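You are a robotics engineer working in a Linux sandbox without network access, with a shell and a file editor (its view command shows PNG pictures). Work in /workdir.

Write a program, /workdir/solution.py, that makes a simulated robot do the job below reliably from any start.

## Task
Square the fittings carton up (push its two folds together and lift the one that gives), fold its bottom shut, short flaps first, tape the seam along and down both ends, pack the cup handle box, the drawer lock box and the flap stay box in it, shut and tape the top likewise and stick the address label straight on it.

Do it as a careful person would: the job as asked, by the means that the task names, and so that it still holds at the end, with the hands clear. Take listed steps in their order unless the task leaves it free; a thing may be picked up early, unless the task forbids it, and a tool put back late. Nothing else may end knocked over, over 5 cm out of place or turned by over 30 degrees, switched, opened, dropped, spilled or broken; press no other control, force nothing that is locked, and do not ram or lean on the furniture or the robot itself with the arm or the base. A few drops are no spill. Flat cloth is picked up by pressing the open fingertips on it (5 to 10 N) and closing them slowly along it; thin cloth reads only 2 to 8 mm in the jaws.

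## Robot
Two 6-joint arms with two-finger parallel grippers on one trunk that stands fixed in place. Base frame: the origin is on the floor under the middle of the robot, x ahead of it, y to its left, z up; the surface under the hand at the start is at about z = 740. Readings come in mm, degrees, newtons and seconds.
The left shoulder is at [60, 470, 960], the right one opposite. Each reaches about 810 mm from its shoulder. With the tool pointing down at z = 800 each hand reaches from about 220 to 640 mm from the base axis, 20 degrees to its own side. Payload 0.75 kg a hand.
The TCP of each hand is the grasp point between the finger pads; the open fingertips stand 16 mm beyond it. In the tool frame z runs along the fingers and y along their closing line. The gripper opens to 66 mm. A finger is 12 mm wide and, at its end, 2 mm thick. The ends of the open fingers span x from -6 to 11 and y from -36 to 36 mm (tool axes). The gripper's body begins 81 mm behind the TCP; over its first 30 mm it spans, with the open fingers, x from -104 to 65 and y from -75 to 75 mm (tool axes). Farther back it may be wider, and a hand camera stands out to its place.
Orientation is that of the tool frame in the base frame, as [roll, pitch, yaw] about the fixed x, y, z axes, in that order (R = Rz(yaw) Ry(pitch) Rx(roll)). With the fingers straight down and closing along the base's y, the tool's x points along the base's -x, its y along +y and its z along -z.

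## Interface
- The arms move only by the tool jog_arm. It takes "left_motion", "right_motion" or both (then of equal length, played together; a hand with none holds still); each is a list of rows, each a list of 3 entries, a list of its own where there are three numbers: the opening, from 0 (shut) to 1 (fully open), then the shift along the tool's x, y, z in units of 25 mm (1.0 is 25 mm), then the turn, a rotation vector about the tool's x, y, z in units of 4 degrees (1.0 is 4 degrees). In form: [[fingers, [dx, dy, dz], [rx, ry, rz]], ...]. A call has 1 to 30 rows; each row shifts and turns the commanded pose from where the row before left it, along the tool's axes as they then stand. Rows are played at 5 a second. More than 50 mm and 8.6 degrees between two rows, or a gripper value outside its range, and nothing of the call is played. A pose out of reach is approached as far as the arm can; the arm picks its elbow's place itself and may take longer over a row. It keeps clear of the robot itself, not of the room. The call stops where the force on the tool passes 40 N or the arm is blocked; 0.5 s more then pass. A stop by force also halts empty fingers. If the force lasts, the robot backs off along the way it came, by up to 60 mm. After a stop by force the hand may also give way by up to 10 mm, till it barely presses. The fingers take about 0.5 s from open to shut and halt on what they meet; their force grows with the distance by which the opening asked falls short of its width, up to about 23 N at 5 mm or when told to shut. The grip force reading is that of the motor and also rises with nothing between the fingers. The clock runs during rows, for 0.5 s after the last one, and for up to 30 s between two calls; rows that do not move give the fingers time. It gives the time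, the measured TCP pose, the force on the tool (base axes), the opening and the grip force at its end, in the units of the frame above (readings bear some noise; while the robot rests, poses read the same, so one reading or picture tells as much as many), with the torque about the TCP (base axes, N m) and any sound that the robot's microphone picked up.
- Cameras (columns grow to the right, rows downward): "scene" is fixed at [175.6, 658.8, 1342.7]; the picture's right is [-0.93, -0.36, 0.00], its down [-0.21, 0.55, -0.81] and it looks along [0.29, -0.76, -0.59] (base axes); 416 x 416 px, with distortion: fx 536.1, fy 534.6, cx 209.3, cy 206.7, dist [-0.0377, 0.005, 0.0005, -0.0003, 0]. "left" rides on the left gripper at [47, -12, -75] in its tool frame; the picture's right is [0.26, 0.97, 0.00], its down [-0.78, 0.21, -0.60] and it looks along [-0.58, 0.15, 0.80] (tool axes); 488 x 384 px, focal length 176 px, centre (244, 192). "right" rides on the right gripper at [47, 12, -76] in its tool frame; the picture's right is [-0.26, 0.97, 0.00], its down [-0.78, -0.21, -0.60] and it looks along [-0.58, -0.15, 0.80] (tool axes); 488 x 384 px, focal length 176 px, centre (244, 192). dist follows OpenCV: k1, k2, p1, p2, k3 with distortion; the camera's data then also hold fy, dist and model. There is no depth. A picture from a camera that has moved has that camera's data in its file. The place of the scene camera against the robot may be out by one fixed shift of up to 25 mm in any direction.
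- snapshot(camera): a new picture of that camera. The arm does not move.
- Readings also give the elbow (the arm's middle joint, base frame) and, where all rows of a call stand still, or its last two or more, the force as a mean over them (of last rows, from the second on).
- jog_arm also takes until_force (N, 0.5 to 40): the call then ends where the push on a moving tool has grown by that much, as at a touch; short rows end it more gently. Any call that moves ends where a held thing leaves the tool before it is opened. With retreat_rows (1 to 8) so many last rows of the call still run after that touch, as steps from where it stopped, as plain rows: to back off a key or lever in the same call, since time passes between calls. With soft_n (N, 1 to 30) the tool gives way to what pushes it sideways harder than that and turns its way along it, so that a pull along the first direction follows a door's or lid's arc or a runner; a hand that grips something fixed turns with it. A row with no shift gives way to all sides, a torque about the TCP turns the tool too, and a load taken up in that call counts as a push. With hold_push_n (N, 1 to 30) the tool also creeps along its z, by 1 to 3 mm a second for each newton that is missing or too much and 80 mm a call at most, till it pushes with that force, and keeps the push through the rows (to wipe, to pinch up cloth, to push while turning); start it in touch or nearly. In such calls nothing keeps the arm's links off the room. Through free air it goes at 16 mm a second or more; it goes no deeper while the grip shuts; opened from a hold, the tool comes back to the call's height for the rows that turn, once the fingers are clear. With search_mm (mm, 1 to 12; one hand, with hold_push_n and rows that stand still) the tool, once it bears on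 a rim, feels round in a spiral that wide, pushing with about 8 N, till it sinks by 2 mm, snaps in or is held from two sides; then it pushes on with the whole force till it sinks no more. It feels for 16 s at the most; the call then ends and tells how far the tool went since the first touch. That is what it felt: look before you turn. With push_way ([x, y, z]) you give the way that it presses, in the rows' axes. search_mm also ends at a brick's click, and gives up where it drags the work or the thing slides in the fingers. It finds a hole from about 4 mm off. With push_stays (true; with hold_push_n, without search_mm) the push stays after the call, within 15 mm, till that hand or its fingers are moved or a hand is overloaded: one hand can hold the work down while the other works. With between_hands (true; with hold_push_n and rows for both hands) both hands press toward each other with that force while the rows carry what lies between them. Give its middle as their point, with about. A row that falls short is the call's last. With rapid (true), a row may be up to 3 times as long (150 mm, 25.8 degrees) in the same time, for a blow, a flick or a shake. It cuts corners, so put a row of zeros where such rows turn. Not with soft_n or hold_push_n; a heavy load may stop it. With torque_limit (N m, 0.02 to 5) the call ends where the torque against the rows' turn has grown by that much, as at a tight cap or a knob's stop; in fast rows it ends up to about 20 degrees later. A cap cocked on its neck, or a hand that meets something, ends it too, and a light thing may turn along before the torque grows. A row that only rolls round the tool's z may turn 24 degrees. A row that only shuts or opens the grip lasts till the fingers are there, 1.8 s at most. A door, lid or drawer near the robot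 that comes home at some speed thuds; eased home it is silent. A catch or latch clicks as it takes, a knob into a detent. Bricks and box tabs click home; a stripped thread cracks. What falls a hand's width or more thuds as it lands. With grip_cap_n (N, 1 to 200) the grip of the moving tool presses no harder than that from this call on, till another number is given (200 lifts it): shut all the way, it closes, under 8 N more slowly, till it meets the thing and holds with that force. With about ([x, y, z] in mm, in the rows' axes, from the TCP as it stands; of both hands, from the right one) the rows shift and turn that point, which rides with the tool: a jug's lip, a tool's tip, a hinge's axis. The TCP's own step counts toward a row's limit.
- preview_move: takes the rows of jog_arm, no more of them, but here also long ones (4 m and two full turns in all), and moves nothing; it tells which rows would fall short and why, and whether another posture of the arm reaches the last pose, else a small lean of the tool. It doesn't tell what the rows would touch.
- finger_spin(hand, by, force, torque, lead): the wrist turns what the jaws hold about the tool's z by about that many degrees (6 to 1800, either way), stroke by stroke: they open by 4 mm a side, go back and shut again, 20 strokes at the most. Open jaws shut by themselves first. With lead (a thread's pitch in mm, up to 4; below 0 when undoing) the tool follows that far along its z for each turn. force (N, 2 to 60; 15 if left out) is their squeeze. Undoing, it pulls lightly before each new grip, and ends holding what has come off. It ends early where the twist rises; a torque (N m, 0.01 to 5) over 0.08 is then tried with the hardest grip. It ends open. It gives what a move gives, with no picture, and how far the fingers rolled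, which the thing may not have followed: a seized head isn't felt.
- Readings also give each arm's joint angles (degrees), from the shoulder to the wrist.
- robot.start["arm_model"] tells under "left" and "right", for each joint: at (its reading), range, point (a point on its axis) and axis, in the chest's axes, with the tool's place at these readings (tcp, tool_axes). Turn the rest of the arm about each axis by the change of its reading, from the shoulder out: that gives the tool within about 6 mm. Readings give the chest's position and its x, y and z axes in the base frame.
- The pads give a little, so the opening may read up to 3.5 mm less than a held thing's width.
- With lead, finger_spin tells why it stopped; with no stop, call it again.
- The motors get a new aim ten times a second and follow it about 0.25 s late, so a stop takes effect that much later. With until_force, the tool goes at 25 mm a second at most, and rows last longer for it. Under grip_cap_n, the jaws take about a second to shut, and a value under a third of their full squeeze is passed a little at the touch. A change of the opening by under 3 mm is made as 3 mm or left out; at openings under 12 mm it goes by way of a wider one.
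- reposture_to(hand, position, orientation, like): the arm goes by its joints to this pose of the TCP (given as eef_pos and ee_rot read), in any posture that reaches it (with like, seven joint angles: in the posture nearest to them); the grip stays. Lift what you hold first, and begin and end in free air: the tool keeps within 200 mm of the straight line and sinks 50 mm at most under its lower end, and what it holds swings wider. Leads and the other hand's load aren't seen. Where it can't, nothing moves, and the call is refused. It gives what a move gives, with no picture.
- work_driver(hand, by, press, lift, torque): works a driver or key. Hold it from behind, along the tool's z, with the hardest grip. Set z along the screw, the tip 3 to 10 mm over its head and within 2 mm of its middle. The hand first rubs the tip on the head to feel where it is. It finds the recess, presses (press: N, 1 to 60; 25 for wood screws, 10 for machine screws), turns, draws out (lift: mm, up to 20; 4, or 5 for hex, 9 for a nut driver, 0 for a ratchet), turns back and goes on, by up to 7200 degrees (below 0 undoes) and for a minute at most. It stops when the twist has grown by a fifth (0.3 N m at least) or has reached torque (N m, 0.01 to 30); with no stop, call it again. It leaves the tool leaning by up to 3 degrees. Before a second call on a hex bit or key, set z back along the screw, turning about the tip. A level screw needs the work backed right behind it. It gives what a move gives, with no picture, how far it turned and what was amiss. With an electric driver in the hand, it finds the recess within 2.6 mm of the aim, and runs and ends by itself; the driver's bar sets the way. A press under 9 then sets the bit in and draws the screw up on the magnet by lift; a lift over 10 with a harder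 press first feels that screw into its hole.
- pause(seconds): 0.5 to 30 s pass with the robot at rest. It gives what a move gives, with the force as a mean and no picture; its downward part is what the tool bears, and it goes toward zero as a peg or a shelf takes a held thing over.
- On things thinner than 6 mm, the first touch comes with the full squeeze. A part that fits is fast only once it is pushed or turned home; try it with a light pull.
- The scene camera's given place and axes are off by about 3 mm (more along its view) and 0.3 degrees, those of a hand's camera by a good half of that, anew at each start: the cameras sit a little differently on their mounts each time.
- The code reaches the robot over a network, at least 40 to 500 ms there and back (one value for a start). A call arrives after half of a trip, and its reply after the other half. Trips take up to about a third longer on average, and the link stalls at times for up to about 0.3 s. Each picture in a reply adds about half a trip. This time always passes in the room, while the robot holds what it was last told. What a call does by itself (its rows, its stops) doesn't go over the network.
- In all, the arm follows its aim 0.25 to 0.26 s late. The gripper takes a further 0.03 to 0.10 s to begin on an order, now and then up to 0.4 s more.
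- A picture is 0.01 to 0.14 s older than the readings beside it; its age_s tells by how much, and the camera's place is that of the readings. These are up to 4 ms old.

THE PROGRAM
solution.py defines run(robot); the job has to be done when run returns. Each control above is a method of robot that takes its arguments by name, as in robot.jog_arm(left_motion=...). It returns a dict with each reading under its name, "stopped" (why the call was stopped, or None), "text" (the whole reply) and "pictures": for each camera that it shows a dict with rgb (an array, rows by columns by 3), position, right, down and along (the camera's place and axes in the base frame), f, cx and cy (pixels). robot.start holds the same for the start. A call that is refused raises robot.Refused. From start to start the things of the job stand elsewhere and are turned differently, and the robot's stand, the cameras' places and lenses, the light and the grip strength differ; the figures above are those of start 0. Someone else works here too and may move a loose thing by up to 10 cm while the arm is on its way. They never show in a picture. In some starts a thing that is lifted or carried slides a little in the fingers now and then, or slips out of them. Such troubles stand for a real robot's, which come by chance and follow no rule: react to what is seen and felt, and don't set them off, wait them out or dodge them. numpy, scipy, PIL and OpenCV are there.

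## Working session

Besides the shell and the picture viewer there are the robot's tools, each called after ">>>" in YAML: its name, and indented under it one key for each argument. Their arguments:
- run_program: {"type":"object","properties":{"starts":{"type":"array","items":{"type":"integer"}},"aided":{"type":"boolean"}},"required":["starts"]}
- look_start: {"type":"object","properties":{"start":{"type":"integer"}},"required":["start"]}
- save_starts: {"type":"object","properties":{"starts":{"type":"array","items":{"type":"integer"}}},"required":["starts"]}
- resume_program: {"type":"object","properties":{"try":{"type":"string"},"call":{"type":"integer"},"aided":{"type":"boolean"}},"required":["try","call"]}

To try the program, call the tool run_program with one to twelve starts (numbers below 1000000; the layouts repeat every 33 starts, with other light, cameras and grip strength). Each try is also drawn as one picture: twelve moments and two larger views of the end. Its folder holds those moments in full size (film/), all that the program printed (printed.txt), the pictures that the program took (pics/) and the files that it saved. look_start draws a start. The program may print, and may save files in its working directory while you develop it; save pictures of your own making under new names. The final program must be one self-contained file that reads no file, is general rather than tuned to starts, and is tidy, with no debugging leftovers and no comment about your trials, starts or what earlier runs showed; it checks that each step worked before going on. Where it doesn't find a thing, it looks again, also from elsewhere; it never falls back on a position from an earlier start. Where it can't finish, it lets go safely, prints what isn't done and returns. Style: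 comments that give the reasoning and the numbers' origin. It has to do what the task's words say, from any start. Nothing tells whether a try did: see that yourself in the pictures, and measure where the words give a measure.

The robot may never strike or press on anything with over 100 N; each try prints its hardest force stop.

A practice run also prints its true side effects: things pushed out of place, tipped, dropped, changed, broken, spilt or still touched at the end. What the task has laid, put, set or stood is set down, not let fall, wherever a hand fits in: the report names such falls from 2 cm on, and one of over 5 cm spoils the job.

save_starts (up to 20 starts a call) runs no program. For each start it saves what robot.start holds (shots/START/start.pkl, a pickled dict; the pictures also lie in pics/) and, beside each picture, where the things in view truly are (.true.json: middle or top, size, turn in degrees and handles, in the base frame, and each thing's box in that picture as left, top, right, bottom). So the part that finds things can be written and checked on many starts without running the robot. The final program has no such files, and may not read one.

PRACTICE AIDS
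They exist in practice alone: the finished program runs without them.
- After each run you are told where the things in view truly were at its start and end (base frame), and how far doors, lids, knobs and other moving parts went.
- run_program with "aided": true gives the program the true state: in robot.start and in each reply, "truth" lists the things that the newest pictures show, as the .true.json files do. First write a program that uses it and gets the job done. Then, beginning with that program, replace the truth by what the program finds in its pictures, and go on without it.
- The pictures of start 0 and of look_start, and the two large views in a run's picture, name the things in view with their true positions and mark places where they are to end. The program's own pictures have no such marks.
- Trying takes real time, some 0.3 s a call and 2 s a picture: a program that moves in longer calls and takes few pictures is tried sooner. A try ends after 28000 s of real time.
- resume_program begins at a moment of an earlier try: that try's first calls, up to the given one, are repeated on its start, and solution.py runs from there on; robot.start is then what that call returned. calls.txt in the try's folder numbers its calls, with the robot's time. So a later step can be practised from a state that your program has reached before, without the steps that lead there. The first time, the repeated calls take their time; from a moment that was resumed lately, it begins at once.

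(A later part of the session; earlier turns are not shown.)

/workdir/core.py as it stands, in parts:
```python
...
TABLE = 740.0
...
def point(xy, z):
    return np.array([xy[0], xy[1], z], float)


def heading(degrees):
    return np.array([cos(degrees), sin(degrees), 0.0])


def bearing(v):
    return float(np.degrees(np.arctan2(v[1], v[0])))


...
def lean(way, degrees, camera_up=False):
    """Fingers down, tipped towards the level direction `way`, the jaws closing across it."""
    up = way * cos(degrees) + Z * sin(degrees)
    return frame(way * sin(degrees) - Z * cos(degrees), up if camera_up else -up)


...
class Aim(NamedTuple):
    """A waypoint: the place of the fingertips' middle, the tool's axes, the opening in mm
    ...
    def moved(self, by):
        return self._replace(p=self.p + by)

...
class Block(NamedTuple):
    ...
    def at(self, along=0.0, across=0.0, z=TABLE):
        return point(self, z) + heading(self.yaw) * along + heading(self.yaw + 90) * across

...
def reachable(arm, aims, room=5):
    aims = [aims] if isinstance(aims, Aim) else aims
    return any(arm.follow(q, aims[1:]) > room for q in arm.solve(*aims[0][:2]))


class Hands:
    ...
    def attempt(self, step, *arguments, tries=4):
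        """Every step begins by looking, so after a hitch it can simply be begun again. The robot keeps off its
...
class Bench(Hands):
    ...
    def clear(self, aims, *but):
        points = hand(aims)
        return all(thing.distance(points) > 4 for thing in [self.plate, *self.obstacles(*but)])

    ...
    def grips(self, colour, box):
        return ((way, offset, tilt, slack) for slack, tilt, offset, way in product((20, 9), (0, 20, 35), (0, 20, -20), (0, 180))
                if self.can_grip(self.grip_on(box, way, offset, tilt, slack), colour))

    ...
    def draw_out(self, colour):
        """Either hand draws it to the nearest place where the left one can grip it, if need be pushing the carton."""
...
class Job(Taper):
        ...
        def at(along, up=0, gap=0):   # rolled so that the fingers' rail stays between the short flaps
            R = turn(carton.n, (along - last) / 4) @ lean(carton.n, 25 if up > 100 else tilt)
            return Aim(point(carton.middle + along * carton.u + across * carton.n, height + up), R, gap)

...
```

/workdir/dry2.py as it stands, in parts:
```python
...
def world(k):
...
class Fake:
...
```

```bash
cd /workdir && cat dry2.py; sed -n 1,200p src/0_head.py; cat src/7_run.py
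```

```text
"""kinematic dry run of core.py on the true layouts: python3 dry2.py [-v] layouts..."""
import sys,pickle,time,traceback
sys.path.insert(0,'/workdir')
import numpy as np, core
from core import *
np.set_printoptions(precision=0,suppress=True,linewidth=200)
LAY=pickle.load(open('/workdir/tmp/lay2.pkl','rb'))
EDGE={15:228,29:240,13:268,20:268,25:268,10:315}
V='-v' in sys.argv
REAL=pickle.load(open('/workdir/tmp/edges.pkl','rb'))
import os; SEED=int(os.environ.get('SEED',0))
class W: pass
def world(k):
    e,T=LAY[k]; w=W(); w.edge=REAL[k][-1] if k in REAL else (EDGE.get(k,215),max(e[1],276))
    f=T.get('label feeder') or dict(centre=np.add(T['address label']['centre'],[26,0,0]),yaw=-90); w.feeder=Block(*f['centre'][:2],wrap(f['yaw']+90,180),118,120,75)
    w.boxes={c:Block(*T[n]['centre'][:2],T[n]['yaw'],*BOXES[c]) for c,n in BOX_NAMES.items()}
    g=T.get('red tape gun'); w.gun=Gun(*g['handles'][0][:2],g['yaw']) if g else Gun(*({31:(345,-770,30),5:(330,-590,0),11:(370,-600,28),28:(360,-630,-15),8:(490,-600,-15)}.get(k) or [(340,-580,-7),(426,-561,0),(330,-682,15),(380,-620,5),(420,-680,-7)][k%5]))
    c=T['fittings carton']; u=heading(c['yaw']+180); w.carton=Carton(*(np.array(c['centre'])-75*u)[:2],(c['yaw']+180)%360,shear=3,lying=1)
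    if SEED:
        r=np.random.default_rng(SEED*100+k); w.feeder=w.feeder._replace(x=w.feeder.x+r.normal(0,4),y=w.feeder.y+r.normal(0,4),yaw=w.feeder.yaw+r.normal(0,1.5))
        w.boxes={c:b._replace(x=b.x+r.normal(0,2),y=b.y+r.normal(0,2),yaw=b.yaw+r.normal(0,2)) for c,b in w.boxes.items()}; w.edge=(w.edge[0]+r.choice([-10,0,5]),w.edge[1]+r.choice([-15,0,10])); w.r=r
    w.leaf=None
    for n,t in T.items():
        if 'leaflet' in n: w.leaf=t
    return w
class Fake:
    class Refused(Exception): pass
    start=pickle.load(open('/workdir/shots/0/start.pkl','rb'))
J=None; NOTES=[]; STEP=['']; FREE=[False]; STAT=dict(t=0,calls=0,pics=0)
def note(s):
    key=(STEP[0],s.split('@')[0])
    if key not in [n[0] for n in NOTES]: NOTES.append((key,f'   !! {STEP[0]}: {s}'))
def dense(aim):
    return hand([aim])
def check(free):
    if not hasattr(J,'feeder'): return
    P={a:dense(a.aim) for a in J.arms}
    for a in J.arms:
        if not a.moving: continue
        p=P[a]; body=p[-len(HAND):]; at=f'@{a.aim.p}'
        if body[:,2].min()<TABLE+3: note(f'{a.name} body table {at}')
        for name,b in [('plate',PLATE),('feeder',J.feeder),('label',J.obstacles()[1])]+[('gun',g) for g in J.gun.blocks() if not(a is J.right and STEP[0] in('tape','put_gun_back'))]+[(c,b) for c,b in J.boxes.items() if c!=getattr(J,'busy',None)]:
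            if b.distance(p)<1 and not(name in('label','feeder') and STEP[0]=='address' and not free): note(f'{a.name} hits {name} {"free" if free else ""} {at}')
        if free:
            c=J.guesses[0] if J.guesses else J.carton
            if c.block().distance(p)<2: note(f'{a.name} hits carton free {at}')
        room=a.room(a.q)
        if room<1: note(f'{a.name} room @{room:.0f} q{a.q} {a.aim.p}')
    d=np.linalg.norm(P[J.left][:,None]-P[J.right][None],axis=2).min()
    if d<22: note(f'hands close @{d:.0f} {J.left.aim.p} {J.right.aim.p}')
def play(s,rows,options):
    for a in s.arms: a.moving=a in rows[0][1]
    for leg,row in rows:
        for a,(aim,q) in row.items():
            if np.abs(q-a.q).max()>40: note(f'{a.name} joint jump @{a.q} {q}')
            a.aim,a.q=aim,q
        check(FREE[0])
    s.heard+='rip'; STAT['t']+=len(rows)*0.2+0.9; STAT['calls']+=1
def call(s,name,**k):
    a=s.left if k['hand']=='left' else s.right; q1=np.delete(k['like'],2); q0=a.q.copy(); aim=a.aim
    for b in s.arms: b.moving=b is a
    if V: print('      repost',a.name,q0,'->',q1)
    for t in np.linspace(0,1,15):
        q=q0+(q1-q0)*t; a.aim=Aim(*a.chain(q)[:2],aim.gap); a.q=q
        r=a.room; a.room=lambda q:99; check(True); del a.room
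    a.aim,a.q=aim,q0; s.reply=dict(s.reply,stopped=None); STAT['t']+=3; STAT['calls']+=1; STAT['rep']=STAT.get('rep',0)+1
_enter=Body.enter
def enter(s,*a,**k):
    FREE[0]=True
    try: return _enter(s,*a,**k)
    finally: FREE[0]=False
def picture(s,arm): STAT['pics']+=1; STAT['t']+=0.4
Body.play=play; Body.call=call; Body.enter=enter; Body.picture=picture; Body.trim=lambda s,*a:None
_pose=Body.pose
Body.gap=lambda s,a:a.aim.gap+(10 if HIGH==a.name and J.carton.lower_shut else 0) if STEP[0]=='fold_short_flaps' else a.aim.gap
import os; HIGH=os.environ.get('HIGH')
def bear(s,plan,force):
    if plan: s.move(plan)
    return dict.fromkeys(plan,0.)
Hands.bear=bear
Body.pose=lambda s,a:(a.aim.p,a.aim.R) if a.aim else _pose(s,a)
_stock=Body.take_stock
Body.take_stock=lambda s,*a:None if s.left.aim else _stock(s)
_reck=Body.reckon
Body.reckon=lambda s,a:None if a.aim else _reck(s,a)
_demand=demand
def dem(c,t):
    if not any(x in t for x in('jaws','left the fingers')): _demand(c,t)
core.demand=dem
def cal(arms,views):
    if SEED>=10:
        for a in arms: a.offset=np.clip(WORLD.r.normal(0,1,6),-2,2)*[1,.3,.3,2.2,2,3]
    return 300
core.calibrate=cal
core.find_table=lambda v:WORLD.edge
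core.find_feeder=lambda *a,**k:(WORLD.feeder,label_on(WORLD.feeder))
core.find_box=lambda v,c,f,near=None,**k:near or J.boxes.get(c) or WORLD.boxes[c]
core.find_gun=lambda v,c,near=None:near or WORLD.gun
core.find_flat_carton=lambda v:WORLD.carton
core.find_carton=lambda v,*e,**k:e[0]
core.still_there=lambda *a:True
for extra in getattr(sys.modules.get('dryx') or __import__('dryx'),'PATCH'): extra(core,lambda:J)
def wrapstep(name):
    f=getattr(Job,name)
    def g(s,*a,**k):
        old=STEP[0]; STEP[0]=name
        if name in('park','take'): s.busy=a[0]
        if V: print('  ',name,*a,np.array(getattr(s,'carton',())),f"t{STAT['t']:.0f}")
        try: return f(s,*a,**k)
        finally: STEP[0]=old if name in('park','take','see') else name
    g.__name__=name; setattr(Job,name,g)
for n in 'prepare park take square roll true_up fold_short_flaps fold_long_flaps tape pack address put_gun_back'.split(): wrapstep(n)
_wd=Job.withdraw
LAST=[]
def wd(s): print('   last shove',*LAST); raise SystemExit
Job.withdraw=wd
if __name__=='__main__':
  for k in [int(a) for a in sys.argv[1:] if a!='-v'] or range(33):
    WORLD=world(k); NOTES.clear(); STEP[0]=''; STAT.update(t=0,calls=0,pics=0,rep=0); t0=time.time(); J=Job(Fake()); ok='ok'
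    try: J.prepare(); J.finish()
    except SystemExit: ok='FAILED'
    except Exception: ok='CRASH'; traceback.print_exc()
    print(k,ok,{a:round(b) for a,b in STAT.items()},f'cpu {time.time()-t0:.0f}')
    for n in NOTES: print(n[1])
"""Makes up the fittings carton, packs three boxes in it, tapes it and labels it.

The hands first survey the table. Marks that both cameras see give the errors of the joints' readings, so
that all later moves are made in the true base frame. Things are found by laying the outlines of their
shapes over the colours in the pictures.

From then on the program looks at the carton, does the step that its state calls for, and looks again: so
each step is checked by the next look, and after a slip or a shove the work goes on from what is there.

Lengths are in mm, angles in degrees, forces in newtons. The sizes of things are measured on the things.
"""


# The short flaps swing down to 55 from the carton's middle, so two boxes lie side by side within that, and the
# third on top of them. For each: how far along the carton it is lowered and where it is then pushed to, how far
# across it the fingertips are, the height of what it rests on, and the hand's tilt, which lifts its housing
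# over the long flap. The box is let go with its lower end on the floor.
PACKING = {"red": (27, 27, 32, 747, 25), "blue": (-30, -19, 32, 747, 25), "green": (0, 0, 15, 787, 8)}


class Job(Taper):
    taped = labelled = False
    centrings = 0

    def __init__(self, robot):
        super().__init__(robot)
        self.boxes, self.carton = {}, None

    def stowing(self, carton, colour):
        box, (first, last, across, floor, tilt) = self.boxes[colour], PACKING[colour]
        height = floor + (box.length / 2 + OFF_MIDDLE) * sin(tilt) + (box.height - DEPTH) * cos(tilt)

        def at(along, up=0, gap=0):   # rolled so that the fingers' rail stays between the short flaps
            R = turn(carton.n, (along - last) / 4) @ lean(carton.n, 25 if up > 100 else tilt)
            return Aim(point(carton.middle + along * carton.u + across * carton.n, height + up), R, gap)

        above, free = at(first, 985 - height), box.width + 8
        return [({self.left: aims}, mm) for aims, mm in (
            ([Aim(above.p + 220 * carton.u, lean(heading(-40), 0), 0), above], 30), ([at(first, 45)], 15), ([at(first, 8)], 6),
            ([at(first, 2), at(last), at(last, -6), at(last, -6)], 4), ([at(last, -6, free)] * 3, 6), ([at(last, 985 - height, free)], 20))]

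    def look_inside(self, colour):
        """The box, if it is in the carton. Both short flaps show from above, which places the carton best along its length."""
        carton, arm = self.carton, self.left
        self.rest(self.right)
        self.rise(arm, 944)
        views = self.look({arm: self.vantage(arm, carton.middle, bearing(carton.n), 5, 150)})
        self.carton = carton.put(carton.middle + carton.u * ((find_carton(views, carton).middle - carton.middle) @ carton.u), carton.yaw)
        with suppress(Hitch):
            box = find_box(views, colour, self.screen, floor=PACKING[colour][3])
            return box if carton.block().distance(box.at()) == 0 else None

    def stow(self, colour):
        arm = self.left
        self.rest(arm)
        self.locate(colour)
        if not self.packing_grips(colour, self.boxes[colour]):
            self.park(colour)
        box, script = self.boxes[colour], self.stowing(self.carton, colour)
        self.body.enter({self.right: self.vantage(self.right, self.carton.middle, 90, 45, 350)})
        self.take(colour, min(self.packing_grips(colour, box), key=lambda way: abs(wrap(box.yaw + way + 20))), OFF_MIDDLE)
        grip, (outside, above), self.guesses = arm.aim, script[0][0][arm], (self.carton,)
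        try:
            self.move({arm: [grip.moved(Z * 90), outside, above]}, 30, holding=box.width)
            self.body.trim(arm)
            tips, axes = self.body.pose(arm)
            held = tips + (CORNERS * (box.length + 20, box.width, box.height) + (OFF_MIDDLE, 0, box.height / 2 - DEPTH)) @ axes.T
            self.check_carton(self.pictures(*self.arms), [held])
            for plan, mm in script[1:3]:
                self.move(plan, mm, holding=box.width)
                self.settle(arm)
        except Hitch:
            if self.body.gap(arm) > box.width - 9:
                self.rise(arm, 985)
                self.move({arm: [outside, grip.moved(Z * 90), grip.moved(Z * 15)]}, 25)
                self.move({arm: grip}, 5)
            raise
        self.perform(script[3:])

    def centre(self, box):
        """The top box has 8 mm to spare from either short flap: it is gripped again and moved to the middle."""
        arm, carton = self.left, self.carton
        way = heading(carton.yaw - 90 + wrap(box.yaw - carton.yaw + 90, 180))
        grip = Aim(box.at(z=765 + box.height) + way * (22 - (box.at() - carton.middle) @ carton.n), lean(way, 15), JAWS)
        goal = Aim(point(carton.middle + 22 * carton.n, grip.p[2]), lean(carton.n, 15), 0)
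        self.guesses = (carton,)
        self.approach({arm: [grip.moved(Z * 140), grip.moved(Z * 30)]}, mm=15)
        self.move({arm: grip}, 8)
        self.grip(arm)
        self.move({arm: [grip.moved(Z * 6).opened(0), goal.moved(Z * 6)]}, 4)
        self.settle(arm)
        self.move({arm: [goal, *[goal.opened(JAWS)] * 3]}, 4)
        self.move({arm: goal.moved(Z * 140).opened(JAWS)}, 20)

    def pack(self):
        colour = next(iter(self.boxes))
        if self.in_place([*(partial(self.stowing, colour=other) for other in self.boxes), self.folding_short], (305, -20), 90):
            box, carton = self.look_inside(colour), self.carton
            if not box:
                self.stow(colour)
            elif colour == "green" and 3.5 < abs((box.at() - carton.middle) @ carton.u) < 25 and self.centrings < 3:
                self.centrings += 1
                self.centre(box)
            else:
                del self.boxes[colour]

    def peeling(self, pitch, side):
        way, end = heading(self.label.yaw), self.label.at(-57, 0, 815)
        return [({self.left: [pinch(end + along * way + up * Z, way, tilt, gap, side) for along, up, tilt, gap in stations]}, mm) for stations, mm in (
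            ([(-60, 70, pitch + 10, 26), (-25, 10, pitch, 26)], 35), ([(-10, 0, pitch, 26), (14, -1, pitch, 26)], 8),
            ([(14, -1, pitch, 0)] * 4, 8), ([(-15, 5, pitch, 0)], 5), ([(-50, 50, pitch, 0), (-70, 130, 30, 0)], 8))]

    def labelling(self, carton, side, off_middle):
        way = -carton.u
        end = carton.top + 33 * carton.n + (57 - off_middle) * way

        def lay(angle, up=0, gap=0, back=0):
            return pinch(end - way * (100 * cos(angle) + back) + Z * (100 * sin(angle) + up), way, 50, gap, side)

        def dab(along, up, force=0, gap=0):
            return Aim(end - along * way + up * Z, lean(heading(carton.yaw - 35), 35), gap, -force * Z)

        return [({self.left: [lay(60, 50), lay(60, 30)], self.right: [dab(-70, 90), dab(-50, 60)]}, 35),
                ({self.left: [lay(angle) for angle in (60, 48, 30, 15, 7)]}, 6),
                ({self.right: [dab(15, 28), dab(15, 12), dab(15, 2)]}, 10),
                ({self.left: [lay(7, 0, 13)] * 3 + [lay(7, 2, 13, 35)]}, 4),
                ({self.left: [lay(7, 80, 13, 90)]}, 30),
                # Pressed down point by point, for rubbing would drag the carton along.
                ({self.right: [dab(*station, gap) for gap, alongs in ((0, (15, 45, 75, 105)), (40, range(96, 17, -13))) for along in alongs
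                               for station in ((along, 12, 0), (along, 3, 6), (along, 3, 6), (along, 12, 0))]}, 10),
                ({self.right: [dab(0, 90)]}, 30)]

    def labelling_that_fits(self, carton, side):
        """The leaflet shows the label in the middle of a long flap; where room is short it goes nearer to the left hand."""
        return next(filter(self.fits, (self.labelling(carton, side, off) for off in ((0, 15, 30) if self.cramped else (0,)))), None)

    def peels(self):
        """The pitches and sides from which the left hand can take the label, and the room that it needs for each."""
        routes = {(pitch, side): route(self.peeling(pitch, side), self.left) for pitch in (20, 27, 35, 42) for side in (1, -1)}
        return {way: hand(aims) for room in (15, 3) for way, aims in routes.items()
                if reachable(self.left, aims, room) and self.plate.distance(hand(aims)) > 4}

    def see_label(self):
        """Whether it is on the feeder, from the front or else from either side."""
        arm, feeder, views = self.left, self.feeder, []
        self.rest(*self.arms)
        for swing, tilt, far in ((0, 15, 150), (-40, 30, 200), (40, 0, 230)):
            views += self.look({arm: self.vantage(arm, feeder.at(-40, 0, 815), feeder.yaw + swing, tilt, far)})
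            with suppress(Hitch):
                found = find_feeder(views, (feeder.x - 110, feeder.x + 110), (feeder.y - 110, feeder.y + 110), feeder)
                if label_seen(views, *found):
                    self.feeder, self.label = found
                    return True
        return False

    def peel(self, pitch, side):
        arm, script = self.left, self.peeling(pitch, side)
        self.body.enter({arm: route(script, arm)})
        self.approach(script[0][0], mm=20)
        self.perform(script[1:])

    def offer(self, side):
        """Brings the label over the carton. It can't be put down meanwhile, so after a hitch the hand keeps hold of it."""
        for _ in range(4):
            with suppress(Hitch):
                script = self.labelling_that_fits(self.carton, side) or self.labelling(self.carton, side, 0)
                self.body.enter({arm: route(script, arm) for arm in self.arms})
                self.approach(script[0][0])
                views = self.pictures(*self.arms)
                held = self.left.aim.p + (CORNERS * (100, 70, 130) + 55 * Z) @ self.left.aim.R.T
                if still_there(views, self.carton, [held]):
                    return script
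                self.carton = find_carton(views, self.carton, behind=[held])
            self.cramped = True
            self.rise(self.left)
        raise Hitch("the label can't be brought over the carton")

    def stick(self, side):
        script, self.guesses = self.offer(side), (self.carton,)
        self.perform(script[1:2])
        *above, touch = script[2][0][self.right]
        self.approach({self.right: above}, mm=10)
        self.perform(shifted(script[3:], {self.right: Z * self.bear({self.right: touch}, 4)[self.right]}))

    def check_label(self):
        self.guesses = (self.carton,)
        carton = self.see(behind=[self.carton.top + CORNERS * (170, 130, 2) @ turn(Z, self.carton.yaw).T])
        skew = label_skew(self.views, carton)
        if abs(skew) > 5:
            print(f"The label is {abs(skew):.0f} degrees off straight.")
        self.labelled = True

    def address(self):
        if not self.see_label():
            try:
                return self.check_label()
            except Hitch:
                raise Failure("the address label is lost") from None
        peels = self.peels()

        def way_past(carton):
            return next((way for way, swept in peels.items() if carton.block().distance(swept) > 8
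                         and self.labelling_that_fits(carton, way[1])), None)

        def labelling(carton):
            return (way := way_past(carton)) and self.labelling_that_fits(carton, way[1])

        demand(peels, "the address label is out of reach")
        if way_past(self.carton) or self.in_place([labelling], (340, -150), 120):
            pitch, side = way_past(self.carton) or max(peels, key=lambda way: self.carton.block().distance(peels[way]))
            self.peel(pitch, side)
            self.stick(side)
            self.check_label()

    def put_gun_back(self):
        self.rest(*self.arms)
        self.shift_gun(self.gun_home)
        self.rest(self.right)

    def next_step(self):
        """What the carton, as it is seen, needs next."""
        carton, self.grasp = self.see(), self.usual_grasp
        if carton.lying:
            self.taped, self.creased, self.unbroken, self.strips = False, False, False, 0
            return self.square if carton.shear < 70 else self.roll
        if carton.lower_shut and self.boxes:
            return self.pack
        if carton.short < 45 or not self.creased:
            return self.true_up if abs(carton.shear - 90) > 16 else self.fold_short_flaps   # these square it from 15 degrees off
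        if min(carton.long_left, carton.long_right) < 20:
            return self.fold_long_flaps
        self.taped = self.taped or self.is_taped()
        if not self.taped:
            return self.tape
        if not carton.lower_shut:
            return self.roll
        return None if self.labelled else self.address

    def undone(self):
        if not (self.carton and self.carton.lower_shut):
            yield "squaring, shutting and taping the carton's bottom"
        yield from (f"packing the {BOX_NAMES[colour]}" for colour in self.boxes or (() if self.carton else BOXES))
        if not (self.carton and self.carton.lower_shut and self.taped):
            yield "shutting and taping the top"
        yield "putting the tape gun back" if self.labelled else "the label"

    def prepare(self):
        self.attempt(self.survey)
        self.clear_the_way()
        if self.gun.y > STAND.y + 20:
            self.rest(*self.arms)
            self.attempt(self.shift_gun, STAND)
        self.rest(*self.arms)
        self.guesses = (self.carton,)

    def finish(self):
        for _ in range(60):
            step = self.attempt(self.next_step)
            if not step:
                return self.attempt(self.put_gun_back)
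            try:
                self.attempt(step, tries=1)
                self.plate = PLATE
            except Hitch:
                self.guesses = self.guesses or (self.carton,)
        raise Hitch("too many steps have gone wrong")


def pinch(p, way, pitch, gap, side):
    """The fingers point along `way` and down by the pitch, one above the other."""
    return Aim(p, frame(way * cos(pitch) - Z * sin(pitch), side * np.cross(Z, way)), gap)


def run(robot):
    job = Job(robot)
    try:
        job.prepare()
        job.finish()
    except (Hitch, Failure) as trouble:
        job.withdraw()
        print(f"Stopped, for {trouble}. Not done: {', '.join(job.undone())}.")
```

```bash
cd /workdir && cat src/1_motion.py
```

```text
from contextlib import suppress
from functools import cache, partial
from itertools import combinations, islice, product
from typing import NamedTuple

import cv2
import numpy as np
from scipy.optimize import minimize
from scipy.sparse import csr_matrix
from scipy.sparse.csgraph import connected_components
from scipy.spatial.transform import Rotation

X, Y, Z = np.eye(3)
TABLE = 740.0


class Hitch(Exception):
    """A step did not go as planned. The caller backs off, looks again and retries."""


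class Failure(Exception):
    """Something has gone wrong that can't be made good."""


def demand(condition, trouble):
    if not condition:
        raise Hitch(trouble)


# ---------------------------------------------------------------- geometry

def sin(degrees):
    return np.sin(np.radians(degrees))


def cos(degrees):
    return np.cos(np.radians(degrees))


def wrap(degrees, period=360.0):
    return (degrees + period / 2) % period - period / 2


def size(v):
    return float(np.linalg.norm(v))


def unit(v):
    return np.asarray(v, float) / size(v)


def point(xy, z):
    return np.array([xy[0], xy[1], z], float)


def heading(degrees):
    return np.array([cos(degrees), sin(degrees), 0.0])


def bearing(v):
    return float(np.degrees(np.arctan2(v[1], v[0])))


def turn(axis, degrees):
    x, y, z = unit(axis)
    K = np.array([[0, -z, y], [z, 0, -x], [-y, x, 0]])
    return np.eye(3) + sin(degrees) * K + (1 - cos(degrees)) * K @ K


def rotation(vector):
    return Rotation.from_rotvec(vector, degrees=True).as_matrix()


def rotation_vector(R):
    return Rotation.from_matrix(R).as_rotvec(degrees=True)


def frame(z, x):
    z = unit(z)
    x = unit(x - z * (x @ z))
    return np.column_stack([x, np.cross(z, x), z])


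def lean(way, degrees, camera_up=False):
    """Fingers down, tipped towards the level direction `way`, the jaws closing across it."""
    up = way * cos(degrees) + Z * sin(degrees)
    return frame(way * sin(degrees) - Z * cos(degrees), up if camera_up else -up)


def between(a, b, share):
    return a[0] + (b[0] - a[0]) * share, a[1] @ rotation(rotation_vector(a[1].T @ b[1]) * share)


def steps(a, b, mm, degrees):
    return int(np.ceil(max(size(b[0] - a[0]) / mm, size(rotation_vector(a[1].T @ b[1])) / degrees, 1)))


# ---------------------------------------------------------------- arms

TIPS = 16.0     # the fingertips stand this far beyond the TCP
JAWS = 66.0     # widest opening


class Aim(NamedTuple):
    """A waypoint: the place of the fingertips' middle, the tool's axes, the opening in mm
    (None: as it is), a force to put on the work, and where it acts, measured from the tips."""
    p: np.ndarray
    R: np.ndarray
    gap: float = None
    push: np.ndarray = np.zeros(3)
    at: np.ndarray = np.zeros(3)

    def moved(self, by):
        return self._replace(p=self.p + by)

    def opened(self, gap):
        return self._replace(gap=gap)


class Arm:
    """One arm: its links and ranges (those of the robot's arm_model), and what it was last told."""
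    LOW = np.array([-175.0, -104, 26, -175, -105, -175])   # the elbow is kept 15 degrees off straight
    HIGH = np.array([175.0, 70, 178, 175, 126, 175])
    UPPER, FORE, HAND = np.array([60.0, 0, 300]), 300.0, 199.7 + TIPS
    GIVE = np.array([0.6, 0.25, 0.27, 0.5, 0.4, 3.5])   # degrees per N m, measured by pressing

    def __init__(self, name):
        self.name = name
        self.side = 1 if name == "left" else -1
        self.shoulder = np.array([60.0, 470.0 * self.side, 960.0])
        self.offset = np.zeros(6)    # true joint angles less the readings
        self.mount = np.zeros(6)     # the camera's true seat against the given one: mm, degrees
        self.trim = np.zeros(6)      # the lag that the friction model leaves over
        self.drift = np.zeros(6)     # the way in which each joint last moved, -1 to 1
        self.cast = None             # the camera's colour cast
        self.load = 0.0, np.zeros(3)   # the weight in the jaws, and its middle in the tool's axes
        self.aim = self.q = self.command = None

    def chain(self, q):
        """The tips' pose, with a point on each joint's axis and that axis."""
        s = -self.side
        R1 = turn(Z, s * q[0])
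        R2 = R1 @ turn(Y, q[1])
        R3 = R2 @ turn(Y, q[2])
        R4 = R3 @ turn(Z, s * q[3])
        R = R4 @ turn(Y, q[4]) @ turn(Z, s * q[5])
        elbow = self.shoulder + R2 @ self.UPPER
        wrist = elbow + R3[:, 2] * self.FORE
        points = np.array([self.shoulder, self.shoulder, elbow, elbow, wrist, wrist])
        axes = np.array([s * Z, R1[:, 1], R1[:, 1], s * R3[:, 2], R4[:, 1], s * R[:, 2]])
        return wrist + R[:, 2] * self.HAND, R, points, axes

    def solve(self, p, R):
        """The joint angles for a pose, with the wrist bent either way; none if out of reach."""
        s, w = -self.side, p - R[:, 2] * self.HAND - self.shoulder
        a, b, d = size(self.UPPER), self.FORE, size(w)
        if d > a + b - 3:
            return []
        kink = np.arctan2(self.UPPER[0], self.UPPER[2])
        q2 = np.arctan2(size(w[:2]), w[2]) - np.arccos((a * a + d * d - b * b) / (2 * a * d)) - kink
        q3 = np.pi - np.arccos((a * a + b * b - d * d) / (2 * a * b)) + kink
        M = (turn(Z, bearing(w)) @ turn(Y, np.degrees(q2 + q3))).T @ R
        return [np.degrees([s * np.arctan2(w[1], w[0]), q2, q3, s * np.arctan2(k * M[1, 2], k * M[0, 2]),
                            k * np.arccos(np.clip(M[2, 2], -1, 1)), s * np.arctan2(k * M[2, 1], -k * M[2, 0])])
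                for k in (1, -1)]

    def room(self, q):
        """Degrees to the nearest joint end, or to the straight wrist, where the arm can't follow. The robot goes by its readings."""
        q = q - self.offset
        return min((q - self.LOW).min(), (self.HIGH - q).min(), abs(q[4]) - 8)

    def follow(self, q, aims):
        """The least room on straight lines from the joint angles q through the aims."""
        least, last = self.room(q), self.chain(q)[:2]
        for aim in aims:
            n = steps(last, aim, 40, 8)
            if n > 21:   # half a turn might be made either way round
                return -np.inf
            for k in range(1, n + 1):
                options = self.solve(*between(last, aim, k / n))
                if not options or np.abs(options[int(q[4] < 0)] - q).max() > 70:
                    return -np.inf
                q = options[int(q[4] < 0)]
                least = min(least, self.room(q))
            last = aim
        return least

    def told(self, q, aim):
        """The pose to ask for so that the soft joints end at q, pushing as the aim says."""
        p, R, points, axes = self.chain(q)
        elbow, wrist = points[2], points[4]
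        # Link masses in kg and the lags in degrees are fitted to readings of free moves:
        # each joint trails by its friction, the shoulder's growing with the weight that it bears.
        masses = ((0.8, 0.3 * self.shoulder + 0.7 * elbow), (0.75, (elbow + wrist) / 2), (1.05, wrist + R[:, 2] * 66))
        weight = 9.81e-3 * sum(m * (c - self.shoulder) @ np.cross(axes[1], Z) for m, c in masses)
        lag = -self.drift * np.array([0.08, 0.065 * weight + 0.22, 0.45, 0.0, 0.2, 0.1])
        lag[1] += 0.065 * weight - 0.1
        for force, at in ((aim.push, aim.at), (Z * self.load[0], R @ self.load[1])):
            lag -= self.GIVE * np.sum(axes * np.cross((p + at - points) / 1000, force), axis=1)
        p, R = self.chain(q - self.offset - lag - self.trim)[:2]
        return p - R[:, 2] * TIPS, R


class Body:
    """Both arms, moved in the true base frame."""

    def __init__(self, robot):
        self.robot, self.reply, self.heard = robot, robot.start, ""
        self.left, self.right = self.arms = Arm("left"), Arm("right")
        self.take_stock()

    def joints(self, arm):
        return np.delete(self.reply[arm.name + "_joint angles"], 2)   # the third is a dummy

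    def read(self, arm):
        return (np.array(self.reply[arm.name + "_eef_pos"]),
                Rotation.from_euler("xyz", self.reply[arm.name + "_ee_rot"], degrees=True).as_matrix())

    def gap(self, arm):
        return self.reply[arm.name + "_opening"]

    def force(self, arm):
        return np.array(self.reply[arm.name + "_wrist_force"])

    def pose(self, arm):
        """Where the fingertips truly are."""
        p, R = self.read(arm)
        return corrected(arm, self.joints(arm), arm.offset, p + R[:, 2] * TIPS, R)

    def lag(self, arm):
        """How far the point at which the hand pushes is from where it should be."""
        p, R = self.pose(arm)
        return p + R @ arm.aim.R.T @ arm.aim.at - arm.aim.p - arm.aim.at

    def take_stock(self):
        """At the start and after a stop the commanded pose is the measured one."""
        for arm in self.arms:
            arm.command = self.read(arm)
            self.reckon(arm)

    def reckon(self, arm):
        arm.q, arm.aim = self.joints(arm) + arm.offset, Aim(*self.pose(arm), arm.aim.gap if arm.aim else JAWS)

    def trim(self, *arms):
        """In free air, what a hand falls short by is added to its later commands."""
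        for arm in arms or self.arms:
            arm.trim = np.clip(arm.trim + self.joints(arm) + arm.offset - arm.q, -2.5, 2.5)

    def call(self, name, **arguments):
        try:
            self.reply = getattr(self.robot, name)(**arguments)
        except self.robot.Refused as refusal:
            raise Hitch(f"{name} was refused: {refusal}") from None
        self.heard += self.reply.get("heard", "")

    def move(self, plan, mm=35, degrees=7, rest=1, holding=None, **options):
        """Takes each arm of the plan through its aims on straight lines, the arms in step, at so
        many mm and degrees a row. `holding` is the width of a thing that must stay in the jaws."""
        plan = {arm: [aims] if isinstance(aims, Aim) else list(aims) for arm, aims in plan.items()}
        count = max(map(len, plan.values()))
        plan = {arm: aims + aims[-1:] * (count - len(aims)) for arm, aims in plan.items()}
        for _ in range(4):
            rows = self.lay_out(plan, mm, degrees, rest)
            leg = self.play(rows, options)
            demand(not holding or min(map(self.gap, plan)) > holding - 9, "the thing has left the fingers")
            if leg is None:
                return
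            # Springy card or a box just let go counts as a held thing leaving: go on from there.
            plan = {arm: aims[leg:] for arm, aims in plan.items()}
        raise Hitch("the move keeps being stopped")

    def lay_out(self, plan, mm, degrees, rest):
        """Rows of (number of the leg, {arm: (aim, joint angles)})."""
        rows, last = [], {arm: (arm.aim, arm.q) for arm in plan}
        for leg, ends in enumerate(zip(*plan.values())):
            begins = [last[arm][0] for arm in plan]
            n = max(steps(a, b, mm, degrees) for a, b in zip(begins, ends))
            for share in np.arange(1, n + 1) / n:
                for arm, a, b in zip(plan, begins, ends):
                    aim = Aim(*between(a, b, share), a.gap if b.gap is None else b.gap,
                              a.push + (b.push - a.push) * share, a.at + (b.at - a.at) * share)
                    options = arm.solve(aim.p, aim.R)
                    if not options:
                        raise Hitch(f"the {arm.name} hand can't reach {aim.p.round()}")
                    last[arm] = aim, min(options, key=lambda q: size(q - last[arm][1]))
                rows.append((leg, dict(last)))
        return rows + rows[-1:] * rest

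    def play(self, rows, options):
        """Plays the rows; gives the leg at which a held thing left the tool, if one did."""
        while rows:
            arms, legs = list(rows[0][1]), []
            before = {arm: (arm.aim, arm.q, arm.command, arm.drift) for arm in arms}
            motions = {arm.name + "_motion": [] for arm in arms}
            while rows and len(legs) <= 27:
                (leg, row), rows = rows[0], rows[1:]
                told = {}
                for arm, (aim, q) in row.items():
                    arm.drift = np.clip(arm.drift + (q - arm.q) / 0.4, -1, 1)
                    arm.aim, arm.q, told[arm] = aim, q, arm.told(q, aim)
                n = max(steps(arm.command, told[arm], 49, 8.4) for arm in arms)
                legs += [leg] * n
                for arm in arms:
                    for k in range(n, 0, -1):
                        (p0, R0), (p, R) = arm.command, between(arm.command, told[arm], 1 / k)
                        motions[arm.name + "_motion"].append([float(arm.aim.gap / JAWS), (R0.T @ (p - p0) / 25).tolist(),
                                                              (rotation_vector(R0.T @ R) / 4).tolist()])
                        arm.command = p, R
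            try:
                self.call("jog_arm", **motions, **options)
            except Hitch:
                for arm, state in before.items():
                    arm.aim, arm.q, arm.command, arm.drift = state
                raise
            stopped = self.reply["stopped"]
            short = [text for key, text in self.reply.items() if "out of reach" in key]
            if stopped:
                self.take_stock()
                if "held thing" not in stopped:
                    raise Hitch(stopped)
                return legs[int(stopped.split("row ")[1].split()[0].strip(":")) - 1]
            if short:   # the commanded pose is now unknown: a move by the joints to where the arm is sets it anew
                for arm in arms:
                    self.reckon(arm)
                    self.reposture(arm, arm.q)
                raise Hitch(short[0])
        return None

    def rise(self, arm, z=1010):
        """Straight up, as far as the reach allows."""
        for top in np.arange(z, arm.aim.p[2], -30):
            if arm.follow(arm.q, [arm.aim.moved(Z * (top - arm.aim.p[2]))]) > 0:
                return self.move({arm: Aim(point(arm.aim.p, top), arm.aim.R)})

    def enter(self, plan, **options):
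        """Brings each arm through free air to the first of its aims, with the wrist bent the way
        that leaves room for the others too. If no straight line leads there, it goes by its joints."""
        plan = {arm: [aims] if isinstance(aims, Aim) else aims for arm, aims in plan.items()}
        for arm, aims in plan.items():
            if arm.follow(arm.q, aims) <= 3:
                self.change_posture(arm, aims)
        straight = {arm: aims[0] for arm, aims in plan.items()
                    if steps(arm.aim, aims[0], 0.1, 0.1) > 1 or aims[0].gap not in (None, arm.aim.gap)}
        if straight:
            self.move(straight, **options)

    def change_posture(self, arm, aims):
        """By the joints to well above the first aim. Where the even path of the joints strays 200 mm from the
        straight line or sinks by 50, the robot takes another that can't be foreseen: so it goes in stages that don't."""
        def even(q):
            path = np.array([arm.chain(q)[0] for q in np.linspace(arm.q, q, 9)])
            line = np.linspace(path[0], path[-1], 9)
            return max(map(size, path - line)) < 140 and path[:, 2].min() > line[:, 2].min() - 30

        postures = [(2 * min(arm.follow(q, aims), 10) + up / 20 - size(q - arm.q) / 50, q)
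                    for up in (0, 40, 80, 120) if aims[0].p[2] + up < 1100 or not up for q in arm.solve(aims[0].p + Z * up, aims[0].R)]
        merit, goal = max(postures, key=lambda posture: posture[0], default=(-np.inf, None))
        demand(merit > -16, f"the {arm.name} hand can't work at {aims[0].p.round()}")
        self.rise(arm, 1040)
        for _ in range(12):
            stages = sorted(filter(even, np.linspace(goal, arm.q, 8, endpoint=False)), key=lambda q: abs(q[4]) < 12)   # a straight wrist last
            if not any(self.reposture(arm, q) for q in [*stages, goal]):
                break
            if size(goal - arm.q) < 0.01:
                return
        raise Hitch(f"the {arm.name} arm finds no way to {aims[0].p.round()}")

    def reposture(self, arm, q):
        """Whether the robot has found a way to these joint angles."""
        arm.drift, arm.trim = np.clip((q - arm.q) / 0.4, -1, 1), np.zeros(6)
        aim = Aim(*arm.chain(q)[:2], arm.aim.gap)
        p, R = arm.told(q, aim)
        try:
            self.call("reposture_to", hand=arm.name, position=p.tolist(), like=np.insert(q - arm.offset, 2, 0).tolist(),
                      orientation=Rotation.from_matrix(R).as_euler("xyz", degrees=True).tolist())
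        except Hitch:
            return False
        if self.reply["stopped"]:
            self.take_stock()
            raise Hitch(self.reply["stopped"])
        arm.aim, arm.q, arm.command = aim, q, (p, R)
        return True

    def picture(self, arm):
        return View(self.robot.snapshot(camera=arm.name)["pictures"][arm.name], arm, self)


def corrected(arm, readings, offset, p, R):
    """A pose that rides on the hand, moved from where the motors place it to where it is."""
    p0, R0 = arm.chain(readings)[:2]
    p1, R1 = arm.chain(readings + offset)[:2]
    return p1 + R1 @ R0.T @ (p - p0), R1 @ R0.T @ R
```

```bash
cd /workdir && cat dryx.py; cat > tmp/r208.py <<'EOF'
import sys; sys.argv=['x']
import dry2, core, numpy as np
from core import *
dry2.WORLD=w=dry2.world(208%33); print(w.edge,w.feeder,w.boxes,w.carton)
J=dry2.J=Job(dry2.Fake()); J.attempt(J.survey)
J.boxes['red']=J.boxes['red']._replace(x=684,y=163,yaw=-41)
box=J.boxes['red']
print(list(J.grips('red',box)))
for tilt in (15,0,30,45,55,65):
  for swing in (0,25,-25,50,-50):
    for arm in J.arms:
      aim=Aim(point(box.at(),TABLE+box.height),lean(heading(bearing(box.at()-arm.shoulder)+swing),tilt),0)
      print(arm.name,tilt,swing,reachable(arm,[aim.moved(Z*90),aim]),J.clear([aim],'red'),end=' | ')
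    print()
try: J.draw_out('red'); print('ok',J.boxes['red'])
except Hitch as e: print(e)
EOF
python3 -m tmp.r208; sed -n 1,80p runs/118_start208/calls.txt | cut -c1-200
```

```text
def basic(core,J):
    core.find_grasp=lambda v,t,a,g,b:g
    core.label_seen=lambda *a:True
    core.label_skew=lambda *a:0
    core.tape_seen=lambda *a:(1,1,1)
PATCH=[basic]
def inside(core,J):
    f,g=core.Job.look_inside,core.Job.stow
    def look(s,c):
        f(s,c)
        if c in s.__dict__.setdefault('done',set()): return s.boxes[c]._replace(x=s.carton.x,y=s.carton.y+5*(not s.centrings),yaw=2)
    def stow(s,c): g(s,c); s.done.add(c)
    core.Job.look_inside=look; core.Job.stow=stow
PATCH.append(inside)
def shoves(core,J):
    import os,sys,numpy as np
    mode=os.environ.get('SHOVE','')
    if not mode: return
    def W(): return sys.modules['__main__'].WORLD
    def shoved(s,blk,but,margin):
        r=W().r
        for _ in range(50):
            d=core.heading(r.uniform(0,360))*r.uniform(40,100); b=blk._replace(x=blk.x+d[0],y=blk.y+d[1],yaw=blk.yaw+r.normal(0,5))
            rim=(b.block() if isinstance(b,core.Carton) else b).rim()
            if b.x>s.near_edge+margin and b.y<s.left_edge-margin and rim[:,0].max()<560 and all(t.distance(rim)>3 for t in s.obstacles(but)):
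                sys.modules['__main__'].LAST[:]=[but,np.round(b[:3]),np.round(s.carton[:3]),np.round(s.feeder[:3])]; return b
        return blk
    loc,see=core.Job.locate,core.Job.see
    def locate(s,c):
        if 'b' in mode and s.carton.lower_shut and c not in s.__dict__.setdefault('sh',set()): s.sh.add(c); s.boxes[c]=shoved(s,s.boxes[c],c,25)
        loc(s,c)
    def look(s,*a,**k):
        if 'c' in mode and s.guesses and W().r.random()<0.15: s.guesses=(shoved(s,s.guesses[0],'carton',60),)
        return see(s,*a,**k)
    core.Job.locate=locate; core.Job.see=look
PATCH.append(shoves)
(320, 595) Block(x=np.float64(658.0), y=np.float64(284.0), yaw=0.0, length=118, width=120, height=75) {'blue': Block(x=477.0, y=159.0, yaw=131.0, length=85, width=52, height=40), 'red': Block(x=598.0, y=137.0, yaw=-45.0, length=90, width=45, height=35), 'green': Block(x=440.0, y=275.0, yaw=-164.0, length=100, width=55, height=42)} Carton(x=np.float64(474.60119927015063), y=np.float64(-125.65308073413851), yaw=101.85674727739524, shear=3, short=0.0, long_left=0.0, long_right=0.0, lying=1, lower_shut=0.0)
[]
left 15 0 False True | right 15 0 False True | 
left 15 25 False True | right 15 25 False True | 
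left 15 -25 False True | right 15 -25 False True | 
left 15 50 False True | right 15 50 False True | 
left 15 -50 False True | right 15 -50 False True | 
left 0 0 False True | right 0 0 False True | 
left 0 25 False True | right 0 25 False True | 
left 0 -25 False True | right 0 -25 False True | 
left 0 50 False True | right 0 50 False True | 
left 0 -50 False True | right 0 -50 False True | 
left 30 0 True True | right 30 0 False True | 
left 30 25 False True | right 30 25 False True | 
left 30 -25 False False | right 30 -25 False True | 
left 30 50 False True | right 30 50 False True | 
left 30 -50 False False | right 30 -50 False True | 
left 45 0 True False | right 45 0 False True | 
left 45 25 True True | right 45 25 False True | 
left 45 -25 True False | right 45 -25 False True | 
left 45 50 False True | right 45 50 False True | 
left 45 -50 False False | right 45 -50 False False | 
left 55 0 False False | right 55 0 False True | 
left 55 25 True True | right 55 25 False True | 
left 55 -25 True False | right 55 -25 False True | 
left 55 50 False True | right 55 50 False True | 
left 55 -50 False False | right 55 -50 False False | 
left 65 0 False False | right 65 0 False True | 
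left 65 25 True True | right 65 25 False True | 
left 65 -25 True False | right 65 -25 False True | 
left 65 50 False True | right 65 50 False True | 
left 65 -50 False False | right 65 -50 False False | 
ok Block(x=np.float64(571.236885505691), y=np.float64(121.95758280091977), yaw=-41, length=90, width=45, height=35)
1 0.1 s snapshot
2 0.3 s snapshot
3 2.4 s jog_arm
4 2.5 s snapshot
5 2.6 s snapshot
6 6.1 s jog_arm
7 6.2 s snapshot
8 6.4 s snapshot
9 8.5 s jog_arm
10 8.7 s snapshot
11 8.8 s snapshot
12 11.7 s jog_arm
13 11.8 s snapshot
14 12.0 s snapshot
15 13.9 s jog_arm
16 14.0 s snapshot
17 14.2 s snapshot
18 16.4 s jog_arm
19 16.6 s snapshot
20 16.7 s snapshot
21 37.3 s jog_arm
22 37.4 s snapshot
23 43.5 s jog_arm
24 44.9 s jog_arm
25 45.1 s snapshot
26 46.4 s jog_arm
27 47.4 s jog_arm
28 49.5 s jog_arm
29 51.1 s jog_arm
30 54.9 s jog_arm
31 56.1 s jog_arm
32 58.1 s jog_arm
33 59.9 s jog_arm
34 60.0 s snapshot
35 64.5 s jog_arm
36 64.7 s snapshot
37 66.6 s jog_arm
38 68.1 s jog_arm
39 68.2 s snapshot
40 69.5 s jog_arm
41 70.5 s jog_arm
42 72.6 s jog_arm
43 74.6 s jog_arm
44 76.0 s jog_arm
45 77.4 s jog_arm
46 79.4 s jog_arm
47 81.5 s jog_arm
48 83.3 s jog_arm
49 85.5 s reposture_to
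50 86.9 s jog_arm
51 88.7 s jog_arm
52 91.3 s jog_arm
53 91.5 s snapshot
54 96.2 s jog_arm
55 97.6 s jog_arm
56 99.6 s jog_arm
57 101.6 s jog_arm
58 102.6 s jog_arm
59 105.2 s jog_arm
60 106.5 s jog_arm
61 109.3 s jog_arm
62 109.4 s snapshot
63 114.2 s jog_arm
64 115.7 s jog_arm
65 117.7 s jog_arm
66 119.7 s jog_arm
67 120.9 s jog_arm
68 123.5 s jog_arm
69 124.8 s jog_arm
70 127.6 s jog_arm
71 127.7 s snapshot
72 132.3 s jog_arm
73 133.7 s jog_arm
74 135.7 s jog_arm
75 137.7 s jog_arm
76 138.9 s jog_arm
77 141.6 s jog_arm
78 142.8 s jog_arm
79 143.8 s jog_arm
80 144.8 s jog_arm
```

```bash
cd /workdir && sed -i 's/^J=dry2.J=Job/w.feeder=w.feeder._replace(x=654,y=299,yaw=35)\nJ=dry2.J=Job/' tmp/r208.py && python3 -m tmp.r208; grep -n "def hand" -A22 src/*.py; grep -n "^HAND" -B3 -A10 src/*.py; grep -n "def label_on" -A6 src/*.py
```

```text
(320, 595) Block(x=np.float64(658.0), y=np.float64(284.0), yaw=0.0, length=118, width=120, height=75) {'blue': Block(x=477.0, y=159.0, yaw=131.0, length=85, width=52, height=40), 'red': Block(x=598.0, y=137.0, yaw=-45.0, length=90, width=45, height=35), 'green': Block(x=440.0, y=275.0, yaw=-164.0, length=100, width=55, height=42)} Carton(x=np.float64(474.60119927015063), y=np.float64(-125.65308073413851), yaw=101.85674727739524, shear=3, short=0.0, long_left=0.0, long_right=0.0, lying=1, lower_shut=0.0)
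[]
left 15 0 False True | right 15 0 False True | 
left 15 25 False True | right 15 25 False True | 
left 15 -25 False True | right 15 -25 False True | 
left 15 50 False True | right 15 50 False True | 
left 15 -50 False True | right 15 -50 False True | 
left 0 0 False True | right 0 0 False True | 
left 0 25 False True | right 0 25 False True | 
left 0 -25 False True | right 0 -25 False True | 
left 0 50 False True | right 0 50 False True | 
left 0 -50 False True | right 0 -50 False True | 
left 30 0 True False | right 30 0 False True | 
left 30 25 False True | right 30 25 False True | 
left 30 -25 False True | right 30 -25 False True | 
left 30 50 False True | right 30 50 False True | 
left 30 -50 False False | right 30 -50 False True | 
left 45 0 True False | right 45 0 False True | 
left 45 25 True True | right 45 25 False True | 
left 45 -25 True False | right 45 -25 False True | 
left 45 50 False True | right 45 50 False True | 
left 45 -50 False False | right 45 -50 False False | 
left 55 0 False False | right 55 0 False True | 
left 55 25 True False | right 55 25 False True | 
left 55 -25 True False | right 55 -25 False True | 
left 55 50 False True | right 55 50 False True | 
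left 55 -50 False False | right 55 -50 False False | 
left 65 0 False False | right 65 0 False True | 
left 65 25 True False | right 65 25 False True | 
left 65 -25 True False | right 65 -25 False True | 
left 65 50 False True | right 65 50 False True | 
left 65 -50 False False | right 65 -50 False False | 
the flap stay box can't be got at
src/3_things.py:51:def hand(aims):
src/3_things.py-52-    return np.concatenate([aim.p + points @ aim.R.T for aim in aims
src/3_things.py-53-                           for finger in [FINGER + Y * aim.gap / 2] for points in (finger, finger * (1, -1, 1), HAND)])
src/3_things.py-54-
src/3_things.py-55-
src/3_things.py-56-# The carton's walls are 220 and 150 long and 101 high; the flaps are 76 deep and the board 3 thick.
src/3_things.py-57-LONG, SHORT, FLAP = 220.0, 150.0, 76.0
src/3_things.py-58-HINGE_LONG, HINGE_SHORT = 50.5, 47.0   # from the walls' middle
src/3_things.py-59-STRAIGHT, SHUT = (0, 0, 0), (90, 90, 90)
src/3_things.py-60-
src/3_things.py-61-
src/3_things.py-62-def carton_parts(shear, upper, lower):
src/3_things.py-63-    """Walls and flaps round the z axis, the long walls along x. Shear is the angle at the first fold:
src/3_things.py-64-    0 flat, 90 square. upper and lower tell how far the short flaps and each long one are folded."""
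src/3_things.py-65-    slant = SHORT * heading(180 - shear)
src/3_things.py-66-    folds = np.array([X * LONG, X * LONG + slant, slant, 0 * X]) - (X * LONG + slant) / 2
src/3_things.py-67-    parts = [folds]   # what is seen through the tube takes on its colour, so it counts as closed
src/3_things.py-68-    for k in range(4):
src/3_things.py-69-        a, b = folds[k], folds[(k + 1) % 4]
src/3_things.py-70-        along = unit(b - a)
src/3_things.py-71-        out, hinge = np.array([along[1], -along[0], 0]), HINGE_LONG if k % 2 else HINGE_SHORT
src/3_things.py-72-        middle, length = (a + b) / 2 + 1.5 * out, size(b - a)
src/3_things.py-73-        parts.append(middle + CORNERS @ [along * (length + 3), out * 3, Z * 2 * hinge])
--
src/6_tape.py:47:    def handle_gun(self, there, lie):
src/6_tape.py-48-        """Draws the gun there by its handle, and tips it if it is to lie another way. The open hand
src/6_tape.py-49-        comes upright before it rises, or its lower finger would take the handle along."""
src/6_tape.py-50-        arm, gun, end = self.right, self.gun, there._replace(lie=lie)
src/6_tape.py-51-        aims = [self.on_handle(there, 1, 0), *(self.tipping(there, end) if there.lie != lie else ())]
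src/6_tape.py-52-        leaving = [self.on_handle(end, up) for up in (2, 130)]
src/6_tape.py-53-        self.body.enter({arm: [self.on_handle(gun, 130), self.on_handle(gun), *aims, *leaving]})
src/6_tape.py-54-        self.approach({arm: self.on_handle(gun, 55)})
src/6_tape.py-55-        self.gun = find_gun(self.pictures(arm), self.carton, gun)
src/6_tape.py-56-        if self.gun.lie == gun.lie and size(np.subtract(self.gun, gun)[:2]) < 30:
src/6_tape.py-57-            self.move({arm: self.on_handle(self.gun)}, 15)
src/6_tape.py-58-            self.grip(arm)
src/6_tape.py-59-            self.move({arm: aims}, 12, 5, holding=HANDLE)
src/6_tape.py-60-            self.gun = end
src/6_tape.py-61-            self.grip(arm, JAWS)
src/6_tape.py-62-            self.move({arm: leaving}, 25)
src/6_tape.py-63-        self.rise(arm, 1000)
src/6_tape.py-64-
src/6_tape.py-65-    def shift_gun(self, goal):
src/6_tape.py-66-        """If it has fallen some other way up, it is first turned back, a quarter at a time; a raised handle is pressed down."""
src/6_tape.py-67-        for _ in range(7):
src/6_tape.py-68-            self.see_gun()
src/6_tape.py-69-            gun, place = self.gun, goal if self.gun.lie == FLAT else TIPPING_PLACE
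src/3_things.py-42-
src/3_things.py-43-# Points on the outside of a hand, from the fingertips: a finger's wedge, with the jaws shut, and the rest.
src/3_things.py-44-FINGER = np.array([(x * (8 + 0.35 * back), 3 + 0.4 * back, -back) for back in range(0, 73, 8) for x in (-1, 0, 1)])
src/3_things.py:45:HAND = np.array([*product((-15, 14, 43), range(-75, 76, 25), (-97, -120)),     # the fingers' rail
src/3_things.py-46-                 *product([65], (-25, 25), [-97]),                             # the camera
src/3_things.py-47-                 *product((-104, -70, -35), (-22, 22), (-116, -156)),          # the housing opposite it
src/3_things.py-48-                 *product((-30, 30), (-30, 30), (-140, -180, -220, -245))])    # the wrist
src/3_things.py-49-
src/3_things.py-50-
src/3_things.py-51-def hand(aims):
src/3_things.py-52-    return np.concatenate([aim.p + points @ aim.R.T for aim in aims
src/3_things.py-53-                           for finger in [FINGER + Y * aim.gap / 2] for points in (finger, finger * (1, -1, 1), HAND)])
src/3_things.py-54-
src/3_things.py-55-
--
src/6_tape.py-1-
src/6_tape.py-2-
src/6_tape.py:3:HANDLE = 24.0   # the gun's handle, between the jaws
src/6_tape.py-4-# Where the gun is picked up. Nearer by, the leaning hand would touch the robot;
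src/6_tape.py-5-# turned less, the wrist would have to pass through straight.
src/6_tape.py-6-STAND = Gun(410, -650, 15)
src/6_tape.py-7-TIPPING_PLACE = Gun(380, -570, -15)   # where the hand can lean far over to either side
src/6_tape.py-8-
src/6_tape.py-9-
src/6_tape.py-10-class Taper(Folder):
src/6_tape.py-11-    """The tape gun, in the right hand."""
src/6_tape.py-12-
src/6_tape.py-13-    # Where the fingertips are on the gun, in its axes. The hand leans towards the head, so that the gun
src/3_things.py:163:def label_on(feeder, along=0.0, across=0.0, twist=0.0):
src/3_things.py-164-    """The label, 114 by 76, and the room under it. It sticks out by 24 at the feeder's front, unless it has been pushed."""
src/3_things.py-165-    return Block(*(feeder.at(31 + along, across) - 57 * heading(feeder.yaw + twist))[:2], feeder.yaw + twist, 114, 76, 75.5)
src/3_things.py-166-
src/3_things.py-167-
src/3_things.py-168-def feeder_shape(numbers):
src/3_things.py-169-    """The dark feeder, 118 by 120 and 73 high, hidden in part by the label."""
```

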